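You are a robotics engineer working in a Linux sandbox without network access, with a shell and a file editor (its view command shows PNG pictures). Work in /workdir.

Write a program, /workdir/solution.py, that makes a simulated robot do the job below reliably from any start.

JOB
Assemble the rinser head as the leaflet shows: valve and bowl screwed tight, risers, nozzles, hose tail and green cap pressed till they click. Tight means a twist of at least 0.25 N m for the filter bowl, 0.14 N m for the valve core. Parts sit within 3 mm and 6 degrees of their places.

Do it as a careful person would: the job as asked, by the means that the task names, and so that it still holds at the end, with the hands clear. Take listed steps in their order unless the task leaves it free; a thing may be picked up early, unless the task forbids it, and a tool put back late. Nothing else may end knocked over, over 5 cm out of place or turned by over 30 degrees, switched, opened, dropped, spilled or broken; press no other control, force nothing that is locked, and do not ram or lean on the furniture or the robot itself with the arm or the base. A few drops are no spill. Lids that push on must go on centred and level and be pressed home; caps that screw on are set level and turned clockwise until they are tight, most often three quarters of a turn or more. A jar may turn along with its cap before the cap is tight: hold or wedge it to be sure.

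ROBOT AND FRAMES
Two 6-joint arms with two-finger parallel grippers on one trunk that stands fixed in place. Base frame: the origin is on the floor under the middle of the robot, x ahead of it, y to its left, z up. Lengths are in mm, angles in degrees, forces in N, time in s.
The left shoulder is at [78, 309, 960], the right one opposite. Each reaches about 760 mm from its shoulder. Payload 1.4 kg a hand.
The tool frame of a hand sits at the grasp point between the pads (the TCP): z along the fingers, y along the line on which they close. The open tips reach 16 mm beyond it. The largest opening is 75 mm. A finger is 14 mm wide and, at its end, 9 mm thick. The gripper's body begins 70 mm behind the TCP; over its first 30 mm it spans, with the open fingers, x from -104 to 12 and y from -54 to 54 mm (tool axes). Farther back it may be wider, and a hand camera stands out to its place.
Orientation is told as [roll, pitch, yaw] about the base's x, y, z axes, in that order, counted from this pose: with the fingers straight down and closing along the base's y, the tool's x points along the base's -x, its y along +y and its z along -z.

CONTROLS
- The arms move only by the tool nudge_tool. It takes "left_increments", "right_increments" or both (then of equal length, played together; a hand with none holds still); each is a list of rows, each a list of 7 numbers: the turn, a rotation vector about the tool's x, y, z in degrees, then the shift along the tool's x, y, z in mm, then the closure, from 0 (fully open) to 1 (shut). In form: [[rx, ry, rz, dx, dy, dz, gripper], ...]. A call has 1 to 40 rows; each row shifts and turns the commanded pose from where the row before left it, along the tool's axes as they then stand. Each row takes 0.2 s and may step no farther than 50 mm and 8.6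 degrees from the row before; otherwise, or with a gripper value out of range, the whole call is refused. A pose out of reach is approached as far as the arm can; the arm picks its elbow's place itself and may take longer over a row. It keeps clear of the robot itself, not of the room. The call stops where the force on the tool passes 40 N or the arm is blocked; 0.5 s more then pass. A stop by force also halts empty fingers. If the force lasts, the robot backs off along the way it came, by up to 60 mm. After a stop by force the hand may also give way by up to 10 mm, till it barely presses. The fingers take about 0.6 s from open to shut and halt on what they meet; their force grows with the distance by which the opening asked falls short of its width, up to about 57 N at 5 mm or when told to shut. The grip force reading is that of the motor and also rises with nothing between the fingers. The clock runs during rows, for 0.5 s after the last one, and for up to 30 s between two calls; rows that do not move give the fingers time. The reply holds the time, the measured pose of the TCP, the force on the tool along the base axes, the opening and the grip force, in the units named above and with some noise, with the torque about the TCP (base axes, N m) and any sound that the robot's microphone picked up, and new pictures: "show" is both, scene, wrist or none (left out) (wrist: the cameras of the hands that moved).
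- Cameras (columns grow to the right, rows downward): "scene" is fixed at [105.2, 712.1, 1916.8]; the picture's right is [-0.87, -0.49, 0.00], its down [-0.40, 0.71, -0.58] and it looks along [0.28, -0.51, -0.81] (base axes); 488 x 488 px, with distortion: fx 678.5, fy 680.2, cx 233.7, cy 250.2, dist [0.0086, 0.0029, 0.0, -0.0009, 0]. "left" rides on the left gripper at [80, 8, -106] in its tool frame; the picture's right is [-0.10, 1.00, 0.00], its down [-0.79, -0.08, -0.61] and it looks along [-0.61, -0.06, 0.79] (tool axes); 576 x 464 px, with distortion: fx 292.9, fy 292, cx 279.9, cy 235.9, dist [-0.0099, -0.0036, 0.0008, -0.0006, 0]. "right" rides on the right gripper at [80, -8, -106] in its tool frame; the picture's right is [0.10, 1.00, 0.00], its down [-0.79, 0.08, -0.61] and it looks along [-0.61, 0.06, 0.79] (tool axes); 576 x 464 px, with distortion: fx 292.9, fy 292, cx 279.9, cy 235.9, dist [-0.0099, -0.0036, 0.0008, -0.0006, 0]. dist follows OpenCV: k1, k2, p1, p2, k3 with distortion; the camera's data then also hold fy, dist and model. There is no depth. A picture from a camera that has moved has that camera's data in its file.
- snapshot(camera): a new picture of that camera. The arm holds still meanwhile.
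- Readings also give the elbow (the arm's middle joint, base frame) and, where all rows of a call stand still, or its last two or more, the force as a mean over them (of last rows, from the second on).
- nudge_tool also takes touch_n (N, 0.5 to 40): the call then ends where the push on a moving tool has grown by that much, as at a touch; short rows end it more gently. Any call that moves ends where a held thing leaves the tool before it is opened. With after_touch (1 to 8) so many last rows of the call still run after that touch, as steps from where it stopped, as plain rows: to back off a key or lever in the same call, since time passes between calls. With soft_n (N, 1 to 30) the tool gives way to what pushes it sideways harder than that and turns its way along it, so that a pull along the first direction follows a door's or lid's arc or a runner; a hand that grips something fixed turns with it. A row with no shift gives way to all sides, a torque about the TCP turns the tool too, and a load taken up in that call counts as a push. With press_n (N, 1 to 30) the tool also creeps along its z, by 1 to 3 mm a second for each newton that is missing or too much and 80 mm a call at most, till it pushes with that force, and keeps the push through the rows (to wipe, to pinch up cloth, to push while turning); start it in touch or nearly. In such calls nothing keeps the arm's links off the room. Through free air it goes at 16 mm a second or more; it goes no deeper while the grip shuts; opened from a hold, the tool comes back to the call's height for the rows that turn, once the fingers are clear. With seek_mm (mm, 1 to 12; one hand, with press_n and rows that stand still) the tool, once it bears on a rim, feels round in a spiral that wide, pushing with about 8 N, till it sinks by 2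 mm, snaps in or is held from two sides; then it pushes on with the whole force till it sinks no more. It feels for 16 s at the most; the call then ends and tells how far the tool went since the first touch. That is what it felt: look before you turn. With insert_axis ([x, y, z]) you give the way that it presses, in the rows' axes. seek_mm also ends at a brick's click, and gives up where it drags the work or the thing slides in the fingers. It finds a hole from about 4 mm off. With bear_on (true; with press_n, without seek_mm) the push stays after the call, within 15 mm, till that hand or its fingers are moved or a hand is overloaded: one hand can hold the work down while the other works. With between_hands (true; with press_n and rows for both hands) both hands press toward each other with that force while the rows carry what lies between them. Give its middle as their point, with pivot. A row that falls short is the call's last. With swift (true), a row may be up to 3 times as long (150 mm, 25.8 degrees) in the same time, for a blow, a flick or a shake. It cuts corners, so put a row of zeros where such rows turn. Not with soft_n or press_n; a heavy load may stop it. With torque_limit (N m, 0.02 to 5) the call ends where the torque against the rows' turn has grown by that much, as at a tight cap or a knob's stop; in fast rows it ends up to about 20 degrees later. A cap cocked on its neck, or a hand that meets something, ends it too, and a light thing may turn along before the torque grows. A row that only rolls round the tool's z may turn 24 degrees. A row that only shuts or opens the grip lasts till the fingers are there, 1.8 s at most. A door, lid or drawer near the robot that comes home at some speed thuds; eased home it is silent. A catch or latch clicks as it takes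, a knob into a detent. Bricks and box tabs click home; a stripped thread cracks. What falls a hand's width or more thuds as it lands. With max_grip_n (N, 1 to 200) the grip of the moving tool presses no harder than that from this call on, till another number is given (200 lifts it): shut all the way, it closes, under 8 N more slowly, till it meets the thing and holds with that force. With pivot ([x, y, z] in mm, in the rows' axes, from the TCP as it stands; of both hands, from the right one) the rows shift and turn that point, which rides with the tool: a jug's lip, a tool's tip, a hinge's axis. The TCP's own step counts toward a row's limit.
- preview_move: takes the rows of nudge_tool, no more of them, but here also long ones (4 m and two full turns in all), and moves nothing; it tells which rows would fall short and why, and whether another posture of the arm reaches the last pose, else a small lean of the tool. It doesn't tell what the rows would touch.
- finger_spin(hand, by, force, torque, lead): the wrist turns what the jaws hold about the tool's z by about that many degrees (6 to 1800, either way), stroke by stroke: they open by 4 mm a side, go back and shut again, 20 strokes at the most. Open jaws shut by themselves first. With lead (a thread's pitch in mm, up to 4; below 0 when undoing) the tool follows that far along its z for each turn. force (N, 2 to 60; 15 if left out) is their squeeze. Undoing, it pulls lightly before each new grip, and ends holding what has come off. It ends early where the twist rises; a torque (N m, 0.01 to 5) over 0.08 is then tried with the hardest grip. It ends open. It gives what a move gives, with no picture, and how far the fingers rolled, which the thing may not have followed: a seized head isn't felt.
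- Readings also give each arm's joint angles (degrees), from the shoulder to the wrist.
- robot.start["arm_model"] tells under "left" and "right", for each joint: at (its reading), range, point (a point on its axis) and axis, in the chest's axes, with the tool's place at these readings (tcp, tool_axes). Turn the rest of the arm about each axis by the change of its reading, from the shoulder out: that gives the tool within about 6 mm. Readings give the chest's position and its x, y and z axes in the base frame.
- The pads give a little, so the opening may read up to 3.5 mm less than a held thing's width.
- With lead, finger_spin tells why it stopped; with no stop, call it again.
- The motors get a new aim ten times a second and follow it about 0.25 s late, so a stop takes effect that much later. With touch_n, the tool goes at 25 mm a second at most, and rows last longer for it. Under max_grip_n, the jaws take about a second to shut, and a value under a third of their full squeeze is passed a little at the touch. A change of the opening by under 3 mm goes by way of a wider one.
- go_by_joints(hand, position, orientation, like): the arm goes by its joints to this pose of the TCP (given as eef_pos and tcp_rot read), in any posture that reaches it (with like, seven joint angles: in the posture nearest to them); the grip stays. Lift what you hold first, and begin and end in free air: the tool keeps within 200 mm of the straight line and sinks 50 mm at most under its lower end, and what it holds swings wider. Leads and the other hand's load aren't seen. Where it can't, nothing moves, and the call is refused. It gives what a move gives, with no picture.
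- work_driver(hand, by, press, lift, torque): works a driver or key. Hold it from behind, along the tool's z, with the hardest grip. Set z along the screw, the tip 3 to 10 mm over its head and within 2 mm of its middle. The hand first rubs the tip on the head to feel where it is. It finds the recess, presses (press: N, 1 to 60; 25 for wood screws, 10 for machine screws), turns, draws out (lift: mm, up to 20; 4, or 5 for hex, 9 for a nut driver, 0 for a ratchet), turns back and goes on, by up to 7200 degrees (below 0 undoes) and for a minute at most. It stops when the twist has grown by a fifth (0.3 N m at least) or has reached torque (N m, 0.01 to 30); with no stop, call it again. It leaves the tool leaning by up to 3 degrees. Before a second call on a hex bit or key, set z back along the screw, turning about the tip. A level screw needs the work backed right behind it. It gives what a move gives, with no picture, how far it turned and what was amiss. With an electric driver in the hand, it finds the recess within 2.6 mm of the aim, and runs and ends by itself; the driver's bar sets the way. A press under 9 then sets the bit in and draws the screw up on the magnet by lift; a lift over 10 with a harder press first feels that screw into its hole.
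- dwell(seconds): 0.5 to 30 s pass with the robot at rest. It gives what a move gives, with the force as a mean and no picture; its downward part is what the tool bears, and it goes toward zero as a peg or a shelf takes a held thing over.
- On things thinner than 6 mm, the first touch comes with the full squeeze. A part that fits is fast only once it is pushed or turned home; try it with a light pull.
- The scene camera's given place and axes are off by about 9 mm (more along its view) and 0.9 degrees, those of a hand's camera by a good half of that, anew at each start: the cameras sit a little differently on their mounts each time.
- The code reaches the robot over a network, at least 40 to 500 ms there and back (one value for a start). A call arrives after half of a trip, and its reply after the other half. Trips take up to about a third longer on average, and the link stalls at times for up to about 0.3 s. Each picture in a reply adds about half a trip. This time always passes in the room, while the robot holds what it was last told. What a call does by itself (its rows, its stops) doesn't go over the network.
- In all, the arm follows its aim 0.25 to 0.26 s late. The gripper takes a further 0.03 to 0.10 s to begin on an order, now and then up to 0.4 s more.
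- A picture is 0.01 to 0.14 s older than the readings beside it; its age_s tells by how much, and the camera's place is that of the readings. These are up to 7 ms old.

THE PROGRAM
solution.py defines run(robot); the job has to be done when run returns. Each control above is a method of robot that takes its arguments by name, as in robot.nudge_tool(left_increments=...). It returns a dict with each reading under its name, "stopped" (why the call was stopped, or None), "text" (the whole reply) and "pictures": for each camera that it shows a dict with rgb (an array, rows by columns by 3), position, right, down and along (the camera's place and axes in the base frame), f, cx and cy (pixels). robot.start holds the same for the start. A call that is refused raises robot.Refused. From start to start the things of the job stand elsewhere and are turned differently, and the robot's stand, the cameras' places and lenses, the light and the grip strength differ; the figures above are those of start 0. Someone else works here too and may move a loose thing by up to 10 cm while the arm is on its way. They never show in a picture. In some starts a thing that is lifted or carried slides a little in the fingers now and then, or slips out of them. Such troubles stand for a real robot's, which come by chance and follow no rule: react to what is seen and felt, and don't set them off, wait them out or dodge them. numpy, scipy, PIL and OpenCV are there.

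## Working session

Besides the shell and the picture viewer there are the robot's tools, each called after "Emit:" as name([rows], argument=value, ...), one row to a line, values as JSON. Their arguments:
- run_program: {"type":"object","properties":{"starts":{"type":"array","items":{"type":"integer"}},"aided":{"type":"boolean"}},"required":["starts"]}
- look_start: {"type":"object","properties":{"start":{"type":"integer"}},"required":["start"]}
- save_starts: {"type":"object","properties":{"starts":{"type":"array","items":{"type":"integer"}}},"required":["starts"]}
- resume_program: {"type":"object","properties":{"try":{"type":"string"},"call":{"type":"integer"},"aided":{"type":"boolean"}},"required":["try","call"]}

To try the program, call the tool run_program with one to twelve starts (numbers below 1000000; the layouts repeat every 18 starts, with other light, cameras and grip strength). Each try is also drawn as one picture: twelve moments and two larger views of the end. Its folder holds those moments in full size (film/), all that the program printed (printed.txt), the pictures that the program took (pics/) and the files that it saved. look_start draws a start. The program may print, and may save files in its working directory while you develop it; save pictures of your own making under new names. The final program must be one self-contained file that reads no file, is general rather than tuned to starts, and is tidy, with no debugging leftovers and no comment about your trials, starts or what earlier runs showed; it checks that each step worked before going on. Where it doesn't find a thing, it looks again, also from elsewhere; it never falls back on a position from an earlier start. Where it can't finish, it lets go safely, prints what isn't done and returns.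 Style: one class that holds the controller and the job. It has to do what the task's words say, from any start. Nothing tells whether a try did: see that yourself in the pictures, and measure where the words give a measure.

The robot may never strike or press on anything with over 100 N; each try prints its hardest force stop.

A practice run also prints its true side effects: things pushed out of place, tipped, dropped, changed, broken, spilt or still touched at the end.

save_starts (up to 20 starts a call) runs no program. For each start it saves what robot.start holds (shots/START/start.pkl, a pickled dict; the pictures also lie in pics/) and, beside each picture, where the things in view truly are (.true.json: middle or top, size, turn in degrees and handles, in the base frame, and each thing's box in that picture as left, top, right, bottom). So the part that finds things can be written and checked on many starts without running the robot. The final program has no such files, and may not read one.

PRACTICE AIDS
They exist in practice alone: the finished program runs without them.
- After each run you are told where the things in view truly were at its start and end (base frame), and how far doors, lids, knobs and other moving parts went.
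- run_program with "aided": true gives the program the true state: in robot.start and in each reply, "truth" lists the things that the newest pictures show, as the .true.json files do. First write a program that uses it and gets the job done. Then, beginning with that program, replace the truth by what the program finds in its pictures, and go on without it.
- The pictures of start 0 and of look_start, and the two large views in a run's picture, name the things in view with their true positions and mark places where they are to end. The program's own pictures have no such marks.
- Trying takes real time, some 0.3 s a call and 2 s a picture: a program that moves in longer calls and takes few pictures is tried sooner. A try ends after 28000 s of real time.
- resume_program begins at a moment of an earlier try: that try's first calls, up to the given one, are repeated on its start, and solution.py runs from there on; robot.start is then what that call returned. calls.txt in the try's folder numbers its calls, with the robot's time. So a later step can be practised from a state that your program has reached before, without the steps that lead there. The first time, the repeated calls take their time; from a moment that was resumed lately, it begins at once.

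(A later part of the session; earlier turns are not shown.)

```bash
cd /workdir; ls; ls src dev runs | head -120; wc -l src/*.py
```

```text
cache
dev
pics
runs
shots
solution.py
src
start0
v
dev:
__pycache__
boot.py
br.py
brief.sh
cal.py
calls.py
collect_old.py
drv.py
ed.py
em.py
exp.py
exp1.py
exp_full.py
exp_now.py
exp_short.py
fingerfit.py
fnd.py
free.py
harness.py
js.py
kin.py
learn.py
lg.sh
lint.py
man005.pkl
met.py
mfit.py
mock.py
moved.py
mysheet.py
plantest.py
plot.py
portrait.py
prof.py
prof2.py
pv.py
sh.py
shapefit.py
tcal.py
touch.py
tower.py
vw.py

runs:
002_start0
003_start0
003_start10
003_start2
004_start10
005_start11
005_start3
005_start6
006_start0
006_start1
006_start2
006_start3
006_start4
006_start5
006_start6
006_start7
006_start8
007_start10
007_start11
007_start12
007_start13
007_start14
007_start15
007_start16
007_start17
007_start9
008_start0
008_start4
009_start0
009_start4
010_start0
010_start4
011_start13
011_start16
011_start3
011_start4
011_start6
011_start8
012_start0
012_start13
012_start16
012_start3
012_start4
012_start8
013_start0
013_start13
013_start16
013_start3
013_start4
013_start8
014_start13
015_start13
016_start13
017_start0
017_start13
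017_start16
017_start3
017_start4
017_start8
018_start16
019_start13
019_start16
019_start3
019_start8
020_start13
020_start16
020_start3
020_start8
021_start3
021_start8
022_start13
022_start16
022_start3
022_start8
023_start16
   150 src/a_geometry.py
    28 src/a_palette.py
   208 src/b_shapes.py
   188 src/c_grasps.py
   387 src/c_vision.py
   177 src/d_calib.py
   136 src/e_find.py
   249 src/f_motion.py
   158 src/g_plan.py
   642 src/h_job.py
  2323 total
```

```bash
cd /workdir; sed -n 1,330p src/h_job.py
```

```text
    # ------------------------------------------------------------ keeping track of things

    def take_bearings(self, view, kinds=LANDMARKS):
        """Corrects where a hand is thought to be by the nearest landmark that shows well in its view."""
        doubt = 2 * sum(self.eye_doubt(view)) + np.diag([2, 2, 1, 0.02, 0.02, 0.02])
        known = [self.landmarks[kind] for kind in kinds if kind in self.landmarks]
        tip = self.tool(view.hand)[:3, 3]
        known.sort(key=lambda thing: norm(thing.pose[:3, 3] - tip))
        for reaches, thing in itertools.product(((8,), (18, 11, 7)), known):
            fit = self.sight(SHAPES[thing.kind], view, thing.pose, doubt, (*reaches, 4, 3, 2, 1.5, 1.5), self.parts)
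            change = thing.pose @ inv(fit.pose)
            if fit.matched > 45 and fit.quality > 0.5 and norm(apply(change, tip) - tip) < 10:
                self.fix[view.hand], view.eye = change @ self.fix[view.hand], change @ view.eye
                return True
        return False

    def face_manifold(self, view, strictly=False):
        """Takes bearings from the manifold, which has to be found again if it does not show where it was."""
        if not self.take_bearings(view, ["manifold"]):
            self.landmarks["manifold"].lost = True
            raise self.balked(view.hand, "the manifold is not where it was")
        if strictly:
            self.notice_gaps(view)
            if any(part.lost for part in self.fitted()):
                raise Setback("a fitted part does not show")

    def views_of(self, point, distance):
        """Yields views of a point from ever other sides, with an empty hand where one can get there."""
        relief, taken = self.relief(self.held.values()), []
        options = []
        for hand, swing, lean in itertools.product(HANDS, range(-90, 91, 30), range(-15, 46, 15)):
            pose = tool_pose(point, heading(point - SHOULDER[hand]) + swing, lean) @ shift(z=-distance)
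            margin = joint_margin(self.motors_for(hand, pose))
            if margin > 3 and room_on(relief, pose[None], hand_at(FULL_GAP), HAND[:, 3])[0] > 25:
                cost = abs(lean) / 15 + abs(swing) / 90 + 10 / margin + 9 * bool(self.held[hand])
                options.append((cost + norm(self.tool(hand)[:3, 3] - point) / 250, hand, pose))
        for _, hand, pose in sorted(options, key=lambda option: option[0]):
            if all(angle_between(pose[:3, 0], other[:3, 0]) > 55 for other in taken):
                taken.append(pose)
                self.gap[hand] = self.gap[hand] if self.held[hand] else FULL_GAP
                self.travel(hand, pose)
                view = self.picture(hand)
                self.take_bearings(view)
                yield view

    def look_for(self, kind, near=None):
        """Looks for one more part of a kind, round a point or else all over the bench; returns whether it is found."""
        spots = [np.array([x, y, TABLE]) for y in (-330, -110, 110, 330) for x in (420, 600)]
        for spot in spots if near is None else [np.r_[near[:2], TABLE]]:
            views, found = [], []
            for view in itertools.islice(self.views_of(spot, 190), 3):
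                views.append(view)
                found = self.search(kind, views, 1, spot, 170) if len(views) > 1 else []
                if found:
                    break
            for view in views:
                view.bench = over_bench(view, self.inland, BENCH[1, 0] + 60)
            for tilts in (None, PROPPED[kind]):
                found = found or self.search(kind, views, 1, spot, 170, tilts)
            if found:
                self.parts += found
                return True
        return False

    def forget(self, part):
        self.parts = [other for other in self.parts if other is not part]

    def find_manifold(self):
        """Finds the manifold again after it has been moved."""
        manifold = self.landmarks["manifold"]
        for view in self.views_of(manifold.pose[:3, 3], 210):
            fits = [fit_shape(SHAPES["manifold"], [view], lambda x, pose=pose: pose @ planar(x[0], x[1], x[2], x[3]),
                              [10, 10, 2, 4], (14, 7, 4, 3, 2, 1.5), self.parts)
                    for pose in [manifold.pose, *search_flat("manifold", view)]]
            best = max(fits, key=lambda fit: fit.matched)
            if best.matched > 100 and best.quality > 0.55:
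                manifold.pose, manifold.lost = shift(z=TABLE - best.pose[2, 3]) @ best.pose, False
                for part in self.fitted():
                    part.pose = manifold.pose @ frame(part.seat)
                return
        raise Missing("the manifold is nowhere to be seen")

    def notice_gaps(self, view):
        """Marks as lost the parts that the view should show and does not."""
        places = np.array([shift(dx, dy) for dx in range(-8, 9, 4) for dy in range(-8, 9, 4)])
        for part in self.parts:
            screwed = part.seat is not None and part.step.manner == "screw"
            if norm(middle_of(part) - view.eye[:3, 3]) < 320 and not screwed:
                net, area = colour_match(part.kind, places @ part.pose, [view], self.things([part]))
                part.lost = part.lost or (area > 150 and net.max() < -0.55 * area)

    def track(self, part, view):
        """Fits a loose part anew to a close view; returns how far it has shifted, or None if it lies otherwise."""
        middle, least = middle_of(part), LEAST_SCORE.get(part.kind, 0.9) - 0.25
        screens = self.screens_near(middle, SIZE[part.kind], [part])
        resting = abs(self.rested(part.kind, part.pose)[2, 3] - part.pose[2, 3]) < 1.5
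        same = self.refined(part.kind, part.pose, [view], screens, 0 if resting else 1)
        other = self.identify(part.kind, [view], np.r_[middle[:2], self.floor_under(middle)], [part])
        best = other if other and other.score > max(same.score + 0.25, least) else same
        if best.score < least:
            part.lost = True
            return None
        change, part.pose = best.pose @ inv(part.pose), best.pose
        return change if best is same and norm(apply(change, middle) - middle) < 8 else None

    def see_in_hand(self, view):
        """Measures how the held part sits between the fingers, where it may have slid or swivelled."""
        part, tool = self.held[view.hand], view.eye @ inv(self.mount(view.hand))
        views = [whole(view)]

        def fitted(guess, doubt):
            fit = fit_shape(SHAPES[part.kind], views, lambda x: tool @ twist(x) @ guess, doubt, (3, 3, 2, 1.5, 1.5))
            moved = untwist(inv(tool) @ fit.pose @ inv(part.gripped))
            fit.worth = rated(part.kind, fit, views).score - 0.025 * norm(moved[:3]) - 0.016 * norm(moved[3:])
            fit.worth += 0.5 * jet_shown(fit.pose, views) if part.kind == "nozzle" else 0
            return fit

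        steps = np.array([(dx, 0, dz) for dx in np.arange(-12, 12.1, 1.2) for dz in np.arange(-14, 14.1, 1.4)])
        swivels, slides = np.arange(-42, 43, 6), np.array([frame(step) for step in steps])
        guesses = np.array([slides @ turn(Y * swivel) @ part.gripped for swivel in swivels])
        match = match_map(part.kind, tool @ guesses, views) - 0.01 * norm(steps, axis=1)
        same, steady = fitted(part.gripped, [1.5, 0.6, 1, 1, 1, 1]), len(swivels) // 2
        fits = [fitted(guesses[row, match[row].argmax()], [2, 0.6, 2, 1, 1 if row == steady else 3, 1])
                for row in {steady, *np.argsort(0.003 * np.abs(swivels) - match.max(1))[:3]}]
        best = max([same, *fits], key=lambda fit: fit.worth + 0.05 * (fit is same))
        part.pose, part.in_hand = best.pose, inv(tool) @ best.pose
        if best.worth > same.worth + 0.25:
            part.gripped = part.in_hand
        return best

    def see_seat(self, view, step):
        """The frame of the manifold as what carries the step's seat has it, which may stand a little askew."""
        hosts = [part for part in self.fitted() if abs(part.seat[2] + HEIGHT[part.kind] - step.mouth) < 3]
        shape = [Record(**{**vars(solid), "middle": solid.middle + part.seat})
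                 for part in hosts for solid in SHAPES[part.kind]]
        manifold = self.landmarks["manifold"].pose
        if not shape:
            return manifold
        fit = fit_shape(shape, [view], lambda x: manifold @ frame(step.place) @ planar(*x) @ frame(-step.place),
                        [1.5, 1.5, 0.5, 0.7], (5, 3, 2, 1.5), [p for p in self.things(hosts) if p.kind != "board"])
        return fit.pose if fit.matched > 25 and fit.quality > 0.4 else manifold

    def see_fitted(self, part, view):
        """The height over its seat at which a fitted part shows, or None if it does not show there."""
        manifold, views = self.landmarks["manifold"].pose, [whole(view)]
        screens = self.screens_near(middle_of(part), 30, [part])
        poses = np.array([manifold @ frame(part.seat + Z * rise) for rise in np.arange(-8, 12.1, 0.5)])
        pose = poses[match_map(part.kind, [poses], views, screens).argmax()]
        fit = fit_shape(SHAPES[part.kind], views, lambda x: pose @ frame(x), [0.5, 0.5, 3], (3, 2, 1.5), screens)
        shown = rated(part.kind, fit, views, screens).score > LEAST_SCORE.get(part.kind, 0.9) - 0.35
        return (inv(manifold) @ fit.pose)[2, 3] - part.seat[2] if shown else None

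    def inspect(self, part):
        """The height over its seat at which a fitted part shows from one of several sides, or None."""
        rises = (self.see_fitted(part, view) for view in itertools.islice(self.views_of(middle_of(part), 110), 3))
        return next((rise for rise in rises if rise is not None), None)

    # ------------------------------------------------------------ picking up and putting down

    def way_back(self, tool):
        """The way back from a tool pose along which the camera keeps the part in sight, per mm of height."""
        return tool[:3, 2] / tool[2, 2] if tool[2, 0] > 0.1 and tool[2, 2] < -0.5 else Z

    def opening(self, part, tool, width):
        """The widest useful opening of the fingers round a part that keeps them clear of other things."""
        relief = self.relief([part])
        gaps = np.minimum(width + 2 * np.array([10, 8, 6, LEAST_SPARE]), FULL_GAP)
        rooms = np.array([room_on(relief, tool[None], hand_at(gap + 3), HAND[:, 3])[0] for gap in gaps])
        return gaps[np.argmax(rooms >= min(rooms.max(), 4) - 0.5)]

    def grip(self, hand, part, width):
        """Shuts the fingers on a part and makes sure that they have it."""
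        opening = self.gap[hand]
        self.set_gap(hand, 0, max_grip_n=SQUEEZE.get(part.kind, 200))
        if not -6 < self.reading[hand + "_finger_gap"] - width < 3.5:
            self.set_gap(hand, opening)
            raise self.balked(hand, f"the fingers missed the {part.kind}")
        self.held[hand], part.width = part, width
        part.in_hand = inv(self.tool(hand)) @ part.pose

    def lookout(self, hand, part, tool):
        """A pose over a grasp from which the camera sees the part steeply, and past whatever stands round it."""
        middle, relief, ways = middle_of(part), self.relief(), []
        points, screens = apply(part.pose, SKIN[part.kind].points[::4]), self.screens_near(middle, 80, [part])
        for ease, swing, rise in itertools.product((0, 12, 24, 36, 48), (0, -35, 35), (55, 80)):
            turned = frame(middle) @ turn(Z * swing) @ turn(tool[:3, 1] * ease) @ frame(-middle) @ tool
            pose = frame(self.way_back(turned) * rise) @ turned
            eye = pose @ self.mount(hand)
            if not ways or (joint_margin(self.motors_for(hand, pose)) > 1
                            and room_on(relief, pose[None], hand_at(self.gap[hand]), HAND[:, 3])[0] > 12):
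                slant = max(angle_between(eye[:3, 3] - middle, Z) - 48, 0)
                hidden = screened(screens, points, Record(eye=eye)).mean()
                ways.append((12 * hidden + (slant / 10) ** 2 + ease / 20 + abs(swing) / 18 + rise / 25, pose))
        return min(ways, key=lambda way: way[0])[1]

    def pick(self, move):
        """Looks at a part from just above, and lifts it if it still lies as the move has it."""
        hand, part, way = move.hand, move.part, self.way_back(move.pick)
        self.gap[hand], self.goal[hand] = min(move.grasp.width + 30, FULL_GAP), move.pick
        lookout = self.lookout(hand, part, move.pick)
        self.travel(hand, lookout)
        view = self.picture(hand)
        sure = self.take_bearings(view)
        change = self.track(part, view)
        if sure:
            self.notice_gaps(view)
        if part.lost:
            raise self.balked(hand, f"the {part.kind} does not show where it was")
        if change is None or any(other.lost for other in self.parts):
            return False
        goal = change @ move.pick
        if norm(lookout[:3, :3] - move.pick[:3, :3]) > 0.1:
            self.go(hand, frame(way * 45) @ goal)
        self.gap[hand] = self.opening(part, goal, move.grasp.width)
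        self.approach(hand, goal, way, (30, 22, 12, 5))
        self.arrive(hand, shift(z=-BITE.get(part.kind, 0)) @ goal, np.array(GRASP_LEEWAY.get(part.kind, (2.2, 2.5, 3.5))))
        self.grip(hand, part, move.grasp.width)
        part.in_hand = part.gripped = centred(inv(self.tool(hand)) @ goal @ inv(move.grasp.pose), move.grasp)
        self.follow(hand, self.sweep(hand, [self.posture[hand], self.raised(hand, goal, 35)], 12))
        self.see_in_hand(self.picture(hand))
        return True

    def best_hold(self, hand, poses, fitting=False):
        """Which of these poses the held part can best be brought to as it sits in the fingers, or None."""
        part = self.held[hand]
        grasp = Record(pose=inv(part.in_hand), width=part.width, fits=True)
        cost = self.hold_costs(hand, [grasp], poses, self.relief([part]), fitting, leeway=2.5)[0][0]
        return poses[cost.argmin()] if np.isfinite(cost.min()) else None

    def put(self, hand, place=None):
        """Sets the held part down: at the place if it still can be, else wherever there is room."""
        part = self.held[hand]

        def choices():
            if place is not None:
                yield spins_of(part.kind, place)
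            relief = self.relief([part])
            for stance in (np.eye(4), turn(Y * 90))[:1 if part.kind in ("bar", "seal") else 2]:
                yield from (spins_of(part.kind, pose) for pose in self.free_places(part.kind, stance, relief))
            yield from (turns_of(part.kind, pose) for pose in self.free_places(part.kind, part.pose, relief))

        place = next((pose for pose in (self.best_hold(hand, poses) for poses in choices()) if pose is not None), None)
        if place is None:
            raise Setback(f"there is no place to put the {part.kind} down")
        self.travel(hand, shift(z=30) @ place @ inv(part.in_hand))
        view = self.picture(hand)
        self.see_in_hand(view)
        self.take_bearings(view)
        goal = place @ inv(part.in_hand)
        self.approach(hand, goal, Z, (20, 12, 5))
        self.lower(hand, part.in_hand[:3, 3], 14)
        self.push(hand, part.in_hand[:3, 3], (1, 0), 1)
        part.pose = frame((self.tool(hand) @ part.in_hand - place)[:3, 3] * [1, 1, 0]) @ place
        self.release(hand)

    def release(self, hand):
        """Opens the fingers and draws them back from the part."""
        part, self.held[hand] = self.held[hand], None
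        self.set_gap(hand, self.opening(part, self.tool(hand), part.width))
        self.draw_back(hand)

    def draw_back(self, hand):
        tool = self.tool(hand)
        stations = [self.raised(hand, frame(self.way_back(tool) * rise) @ tool, 0) for rise in (0, 20, 55)]
        self.follow(hand, self.sweep(hand, stations, 12))

    # ------------------------------------------------------------ fitting

    def line_up(self, hand, step):
        """Brings the held part just over its seat; returns the tool's pose with the part's foot at the mouth."""
        part, manifold = self.held[hand], self.landmarks["manifold"].pose
        pose = self.best_hold(hand, self.seat_poses(step, manifold), True)
        if pose is None:
            raise Setback(f"the {part.kind} sits awry in the fingers")
        mouth = shift(*step.place[:2], step.mouth) @ frame(axes=(inv(manifold) @ pose)[:3, :3])
        above = max(heights_on(self.relief([part]), pose[:3, 3])[0] - TABLE - step.mouth, 0)
        self.goal[hand] = manifold @ mouth @ inv(part.in_hand)
        self.travel(hand, shift(z=above + 24) @ self.goal[hand])
        for last in (False, True):
            view = self.picture(hand)
            self.see_in_hand(view)
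            self.face_manifold(view)
            part.pose = self.tool(hand) @ part.in_hand
            goal = self.see_seat(view, step) @ mouth @ inv(part.in_hand)
            if not last:
                self.approach(hand, goal, Z, (above + 15, above + 9, 9)[:2 + (above > 3)])
        return goal

    def dip(self, hand, goal, heights):
        """Lifts the held part and lowers it from one height over a pose to another, always in the same way.

        The joints all come from the same side each time, so friction holds them back by the same amount.
        """
        foot = self.held[hand].in_hand[:3, 3]
        level = self.steered(hand, goal, foot, 0 * Z)
        steering = self.steering(hand, foot, level)
        top, bottom = (level + height * steering[:, 2] for height in heights)
        aside = np.eye(6)[4] * np.copysign(1.0, steering[4, 2])
        rise = heights[0] - (apply(self.pose_at(hand, self.posture[hand]), foot) - apply(goal, foot))[2]
        lifted, high = self.posture[hand] + max(rise, 0) * steering[:, 2], top + 6 * steering[:, 2]
        self.follow(hand, [lifted, high + aside, high + aside, (high + top + aside) / 2,
                           *np.linspace(top, bottom, int(np.ptp(heights) / 1.5) + 2)])

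    def try_seat(self, hand, step, goal, enough):
        """Lowers the held part at a pose, after rehearsing that in the air; returns whether it has sunk in enough."""
        foot, clicks = self.held[hand].in_hand[:3, 3], max(self.clicks, len(self.clicking()))
        mouth, depth = apply(goal, foot), step.mouth - step.place[2] - step.slack

        def sunk():
            return mouth[2] - apply(self.tool(hand), foot)[2]

        def clicked():
            return step.manner == "click" and self.clicks > clicks

        for height, share in ((8, 0.9), (6, 0.6), (6, 0.4), (6, 0.35)):
            self.dip(hand, goal, (height + 4, height))
            miss = self.learn(hand, foot, mouth + Z * height, share)
            if norm(miss * [1, 1, 0.3]) < 1.1 and height < 8:
                break
        self.dip(hand, goal, (6, 0))
        self.lower(hand, foot, depth + (0 if step.slack else 7))
        if clicked() or sunk() > max(enough + 1, 7 * (step.kind in STIFF_FITS)):
            return True
        self.press(hand, foot, mouth - Z * depth, step.brace, 17 if step.kind in STIFF_FITS else 8, clicks + 1)
        if clicked() or sunk() > enough:
            return True
        self.push(hand, foot, (3, 0), 1)
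        self.follow(hand, [self.posture[hand] + rise * self.steering(hand, foot, self.posture[hand])[:, 2]
                           for rise in np.arange(3, max(sunk(), 0) + 13, 3)])
        return False
```

```bash
cd /workdir; sed -n 330,642p src/h_job.py
```

```text
        return False

    def enter(self, hand, step):
        """Lowers the held part into its seat; where it lands on the rim, it is lifted and tried a little aside.

        The bowl sinks by little, but the cartridge guides it and the turning finds its thread: less is asked of it.
        """
        depth, clicks = step.mouth - step.place[2] - step.slack, None
        for count, spot in enumerate(likely_misses(self.tool(hand)[:3, 0])):
            if count % 2 == 0 or clicks != self.clicks:
                goal, clicks = self.line_up(hand, step), self.clicks
            enough = 2.4 - 1.2 * count if step.kind == "bowl" else max(0.62 * depth, 6 * (step.kind in STIFF_FITS))
            if self.try_seat(hand, step, frame(spot) @ goal, enough):
                return frame(spot) @ goal
        raise self.balked(hand, f"the {step.kind} does not find its way in")

    def press(self, hand, point, end, brace, most, clicks):
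        """Pushes a point of the tool down ever harder toward where it should end, till so many clicks have taken.

        It ends pushing lightly, since a pull undoes them.
        """
        force = 3

        def slant():
            aside = brace * self.landmarks["manifold"].pose[:3, 0]
            aside = aside + 0.5 * (end - apply(self.tool(hand), point)) * [1, 1, 0] / (force + 3)
            return aside * min(1, 0.45 / max(norm(aside), 0.01))

        while force < most - 1:
            stop, force = self.push(hand, point, (force, force + 2.5), 2, slant()), force + 2.5
            if apply(self.tool(hand), point)[2] < end[2] - 9:
                self.push(hand, point, (0, 0), 1)
                raise self.balked(hand, "nothing bears the push")
            if stop or self.clicks >= clicks:
                break
        self.push(hand, point, (min(force, 12), 4), 2, slant())

    def take_as_fitted(self, part, step):
        part.step, part.seat, part.turned, part.tight, part.stuck_at = step, step.place.copy(), 0.0, False, -np.inf
        part.pose = self.landmarks["manifold"].pose @ frame(part.seat)
        return part

    def fit(self, hand, step):
        """Takes the held part to its seat, clicks it home if it is that sort, and looks whether it sits there."""
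        part, foot = self.held[hand], self.held[hand].in_hand[:3, 3]
        end = apply(self.enter(hand, step), foot) - Z * (step.mouth - step.place[2])
        self.take_as_fitted(part, step)
        if step.kind == "bar" or self.clicks < len(self.clicking()) and step.kind not in STIFF_FITS:
            self.press(hand, foot, end, step.brace, 15, len(self.clicking()))
        elif step.kind not in STIFF_FITS:
            self.push(hand, foot, (4, 3), 1)
        self.release(hand)
        view = self.picture(hand)
        if self.take_bearings(view, ["manifold"]):
            self.notice_gaps(view)
        clicked = step.manner == "click" and self.clicks >= len(self.clicking())
        part.lost = self.see_fitted(part, view) is None and not clicked

    def clicking(self):
        """The fitted parts that have to click, the newest first."""
        parts = [part for part in self.fitted() if part.step.manner == "click"]
        return sorted(parts, key=lambda part: [step is part.step for step in LEAFLET].index(True), reverse=True)

    def poke(self, part, most):
        """Presses a fitted part home with the fingertips, by way of the bar if that covers it."""
        top, gap = part.seat + Z * HEIGHT[part.kind], POKE_GAP.get(part.kind, 0.0)
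        for bar in (other for other in self.fitted() if other.kind == "bar" and part.kind == "riser"):
            top, gap = bar.seat + [np.copysign(50, top[0]), 0, HEIGHT["bar"]], 0.0
        top, relief, ways = apply(self.landmarks["manifold"].pose, top), self.relief(), []
        for hand, swing, lean in itertools.product(HANDS, range(-105, 106, 15), range(-20, 46, 5)):
            tip = np.array([np.clip(-lean / 3, -4, 4), 0, 14.5])
            tool = tool_pose(top, heading(top - SHOULDER[hand]) + swing, lean) @ frame(-tip)
            margin = joint_margin(self.motors_for(hand, np.array([tool, shift(z=40) @ tool]))).min()
            if margin > 1:
                room = room_on(relief, (shift(z=4) @ tool)[None], hand_at(gap)[8:], HAND[8:, 3])[0]
                cost = (lean / 12) ** 2 + abs(swing) / 60 + 12 / margin + max(5 - room, 0) ** 2
                ways.append((cost + self.bad_record(hand, tool), hand, tool, tip))
        if not ways:
            return
        _, hand, tool, tip = min(ways, key=lambda way: way[0])
        self.gap[hand], self.goal[hand] = 40.0, tool
        self.travel(hand, shift(z=45) @ tool)
        self.face_manifold(self.picture(hand), True)
        self.gap[hand] = gap
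        self.approach(hand, tool, Z, (28, 20, 13, 9), tip)
        self.lower(hand, tip, 20)
        if abs(apply(self.tool(hand), tip)[2] - top[2] - 2) < 7:
            self.press(hand, tip, top, part.step.brace, most, len(self.clicking()))
        self.push(hand, tip, (3, 0), 1)
        self.follow(hand, self.sweep(hand, [self.posture[hand], self.raised(hand, tool, 45)], 12))

    def secure(self):
        """Presses the parts that click, one after another, till all their clicks have taken."""
        parts = self.clicking()
        suspects = parts[:1] + sorted(parts[1:], key=lambda part: part.kind != "riser")
        for most, part in [*itertools.product((19,), suspects), *itertools.product((29,), suspects[:3])]:
            if self.clicks + self.excused < len(parts):
                self.poke(part, most)
        self.excused = max(len(parts) - self.clicks, 0)

    # ------------------------------------------------------------ screwing

    def stroke_for(self, part):
        """The hand and its tool poses for the longest easy clockwise stroke on a fitted part."""
        relief, ways, aloft = self.relief([part]), [], HAND[:, 2] < -5
        grasps = [grasp for grasp in GRASPS[part.kind]
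                  if grasp.fits and grasp.pose[2, 2] < -0.6 and apply(grasp.pose, 16 * Z)[2] > 16.5]
        poses = np.array([part.pose @ turn(-Z * spin) for spin in range(0, 360, STROKE_STEP)])
        for hand in HANDS:
            costs, tools = self.hold_costs(hand, grasps, poses, relief)
            for grasp, cost, row in zip(grasps, costs, tools):
                free, points = np.isfinite(cost), hand_at(min(grasp.width + 20, FULL_GAP))[aloft]
                if free.any():
                    room = room_on(relief, shift(z=-THREAD_DEPTH) @ row[free], points, HAND[aloft, 3])
                    cost[free] += (np.maximum(10 - room, 0) / 2.5) ** 2
                order = np.roll(np.arange(len(cost)), -cost.argmax())
                for easy, run in itertools.groupby(order, lambda k, cost=cost: cost[k] < 12):
                    run = list(run)
                    if easy and len(run) > 5:
                        ways.append((cost[run].mean() + grasp.cost + 300 / len(run), hand, grasp, row[run]))
        if not ways:
            raise Setback(f"no grasp can turn the {part.kind}")
        return min(ways, key=lambda way: way[0])[1:]

    def twist_on(self, hand, part):
        """The twist with which the held part resists a clockwise turn."""
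        lever = (self.tool(hand)[:3, 3] - part.pose[:3, 3]) / 1000
        return (self.reading[hand + "_wrist_torque"] + np.cross(lever, self.reading[hand + "_ft_force"]))[2]

    def stroke(self, hand, tools, strains):
        """Turns the held part through the tool poses, ever more warily; returns whether it is tight.

        It is when the twist is well over what is needed, or stays over it while the fingers slip. A push from above
        keeps the manifold from turning along.
        """
        part, path = self.held[hand], self.motors_for(hand, tools)
        foot, needed = part.in_hand[:3, 3], part.step.twist_needed
        loads = np.array([self.load(hand, foot, -SCREW_PUSH * Z, q) for q in path])
        self.follow(hand, path[[0, 0]], np.outer((0.5, 1), loads[0]))
        at, tight = 0, False
        while at < len(path) - 1 and not tight:
            degrees = STROKE_STEP if strains else 12 if part.turned > 0.75 * part.step.turn else 32
            ahead = slice(at + 1, min(at + 1 + degrees // STROKE_STEP, len(path)))
            if self.follow(hand, path[ahead], loads[ahead]):
                raise self.balked(hand, f"the {hand} hand met something")
            part.turned, at = part.turned + STROKE_STEP * (ahead.stop - ahead.start), ahead.stop - 1
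            strain = self.twist_on(hand, part)
            if strain > 0.17:
                strains.append(strain)
            elif at > 4:
                strains.clear()
            tight = strain > 1.4 * needed + 0.18 or sum(past > needed + 0.1 for past in strains) > 7
        return tight

    def tighten(self, part):
        """Screws a part down stroke by stroke till it is tight."""
        hand, grasp, tools = self.stroke_for(part)
        way, strains, manifold = self.way_back(tools[0]), [], self.landmarks["manifold"]
        self.gap[hand] = opening = self.opening(part, tools[0], grasp.width)
        self.goal[hand] = tools[0]
        self.travel(hand, frame(way * 55) @ tools[0])
        self.face_manifold(self.picture(hand))
        self.approach(hand, tools[0], way, (30, 20, 10, 4))
        start = part.seat[2]
        while part.turned < 1.8 * part.step.turn:
            lowered = shift(z=part.seat[2] - start) @ tools
            self.arrive(hand, lowered[0], np.array([2.5, 2.5, 2.5]))
            self.grip(hand, part, grasp.width)
            tight = self.stroke(hand, lowered, strains)
            part.seat = part.step.place - Z * THREAD_DEPTH * min(part.turned / part.step.turn, 1)
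            part.pose = manifold.pose @ frame(part.seat)
            self.push(hand, part.in_hand[:3, 3], (SCREW_PUSH / 2, 0), 2)
            if tight:
                self.release(hand)
                again, part.stuck_at = part.turned < part.stuck_at + 60, part.turned
                if part.turned < (0.5 if again else 0.85) * part.step.turn:
                    raise self.balked(hand, f"the {part.kind} jams before it is home")
                part.tight = True
                self.face_manifold(self.picture(hand), True)
                return
            self.held[hand] = None
            self.set_gap(hand, opening)
            self.follow(hand, self.motors_for(hand, lowered[::3][::-1]))
            self.restate_aim(hand)
        self.draw_back(hand)
        part.step, part.seat = None, None
        raise Setback(f"the {part.kind} does not take its thread")

    # ------------------------------------------------------------ the job

    def look_over(self):
        """Looks at what is built from two sides, and marks as lost what does not show in its place."""
        manifold = self.landmarks["manifold"]
        self.shaken, manifold.lost = False, True
        for view in itertools.islice(self.views_of(apply(manifold.pose, Z * 60), 150), 2):
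            if self.take_bearings(view, ["manifold"]):
                manifold.lost = False
                self.notice_gaps(view)

    def tidy_up(self):
        """Empties the hands, and finds again whatever is not where it was thought to be."""
        for hand in HANDS:
            part = self.held[hand]
            if part and part.seat is not None:
                self.release(hand)
            elif part:
                self.put(hand)
        if self.shaken and self.fitted() and not self.landmarks["manifold"].lost:
            self.look_over()
        if self.landmarks["manifold"].lost:
            self.find_manifold()
        for part in [part for part in self.parts if part.lost]:
            if part.seat is not None and self.inspect(part) is not None:
                part.lost = False
            else:
                self.forget(part)
                self.look_for(part.kind, middle_of(part))

    def part_for(self, step):
        return next((part for part in self.fitted() if part.step is step), None)

    def steps_left(self):
        return [step for step in LEAFLET
                if not self.part_for(step) or step.manner == "screw" and not self.part_for(step).tight]

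    def advance(self, step):
        """Does the next thing that a step of the leaflet needs."""
        if self.part_for(step):
            self.tighten(self.part_for(step))
        elif any(part.kind == step.kind for part in self.loose()):
            move = self.next_move(step)
            if self.pick(move):
                if move.final:
                    self.fit(move.hand, step)
                else:
                    self.put(move.hand, move.place)
        else:
            part = self.take_as_fitted(Record(kind=step.kind, lost=False), step)
            if self.inspect(part) is not None:
                self.parts.append(part)
            elif not self.look_for(step.kind):
                raise Missing(f"a {step.kind} is nowhere to be seen")

    def go_on(self):
        """Does the next thing that the job needs; returns whether there was any.

        Pressing an outer nozzle lifts the far riser out of its click, and the inner ones press it back.
        """
        self.tidy_up()
        steps = self.steps_left()
        if not steps or steps[0].kind != "nozzle" and not self.part_for(steps[0]):
            self.secure()
        if steps:
            self.checked = False
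            self.advance(steps[0])
        elif not self.checked:
            self.shaken = self.checked = True
        else:
            return False
        return True

    def assemble(self):
        """Works through the leaflet, trying anew after each setback, till it is done or no more headway is made."""
        least_left, troubles = len(LEAFLET), []
        while True:
            try:
                troubles.append(Setback("it takes too many moves"))
                if not self.go_on():
                    return
            except Setback as setback:
                troubles[-1] = setback
            if len(self.steps_left()) < least_left:
                least_left, troubles = len(self.steps_left()), []
            if len(troubles) > PATIENCE or sum(isinstance(trouble, Missing) for trouble in troubles) > 2:
                raise troubles[-1]

    def take_stock(self):
        """Looks over the bench and finds the manifold and the parts."""
        views = self.survey()
        if "manifold" not in self.landmarks:
            raise Missing("the manifold is nowhere to be seen")
        for kind, count in PARTS.items():
            self.parts += self.search(kind, views, count)
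        self.sightings.clear()

    def finish(self):
        """Lets go of whatever is held, and takes both hands clear."""
        for hand in HANDS:
            try:
                if self.held[hand]:
                    (self.put if self.held[hand].seat is None else self.release)(hand)
                self.travel(hand, PARK[hand])
            except Setback as setback:
                print(f"The {hand} hand is not clear: {setback}.")

    def work(self):
        """Does the job, and tells how far it got."""
        try:
            self.take_stock()
            self.assemble()
        except Setback as setback:
            print(f"Stopped: {setback}.")
        self.finish()
        if self.steps_left():
            print(f"Not done: {', '.join(step.kind for step in self.steps_left())}.")
        elif self.clicks < len(self.clicking()):
            print(f"Only {self.clicks} of {len(self.clicking())} parts were heard to click.")
        else:
            print("The rinser head is assembled.")


def run(robot):
    RinserAssembly(robot).work()
```

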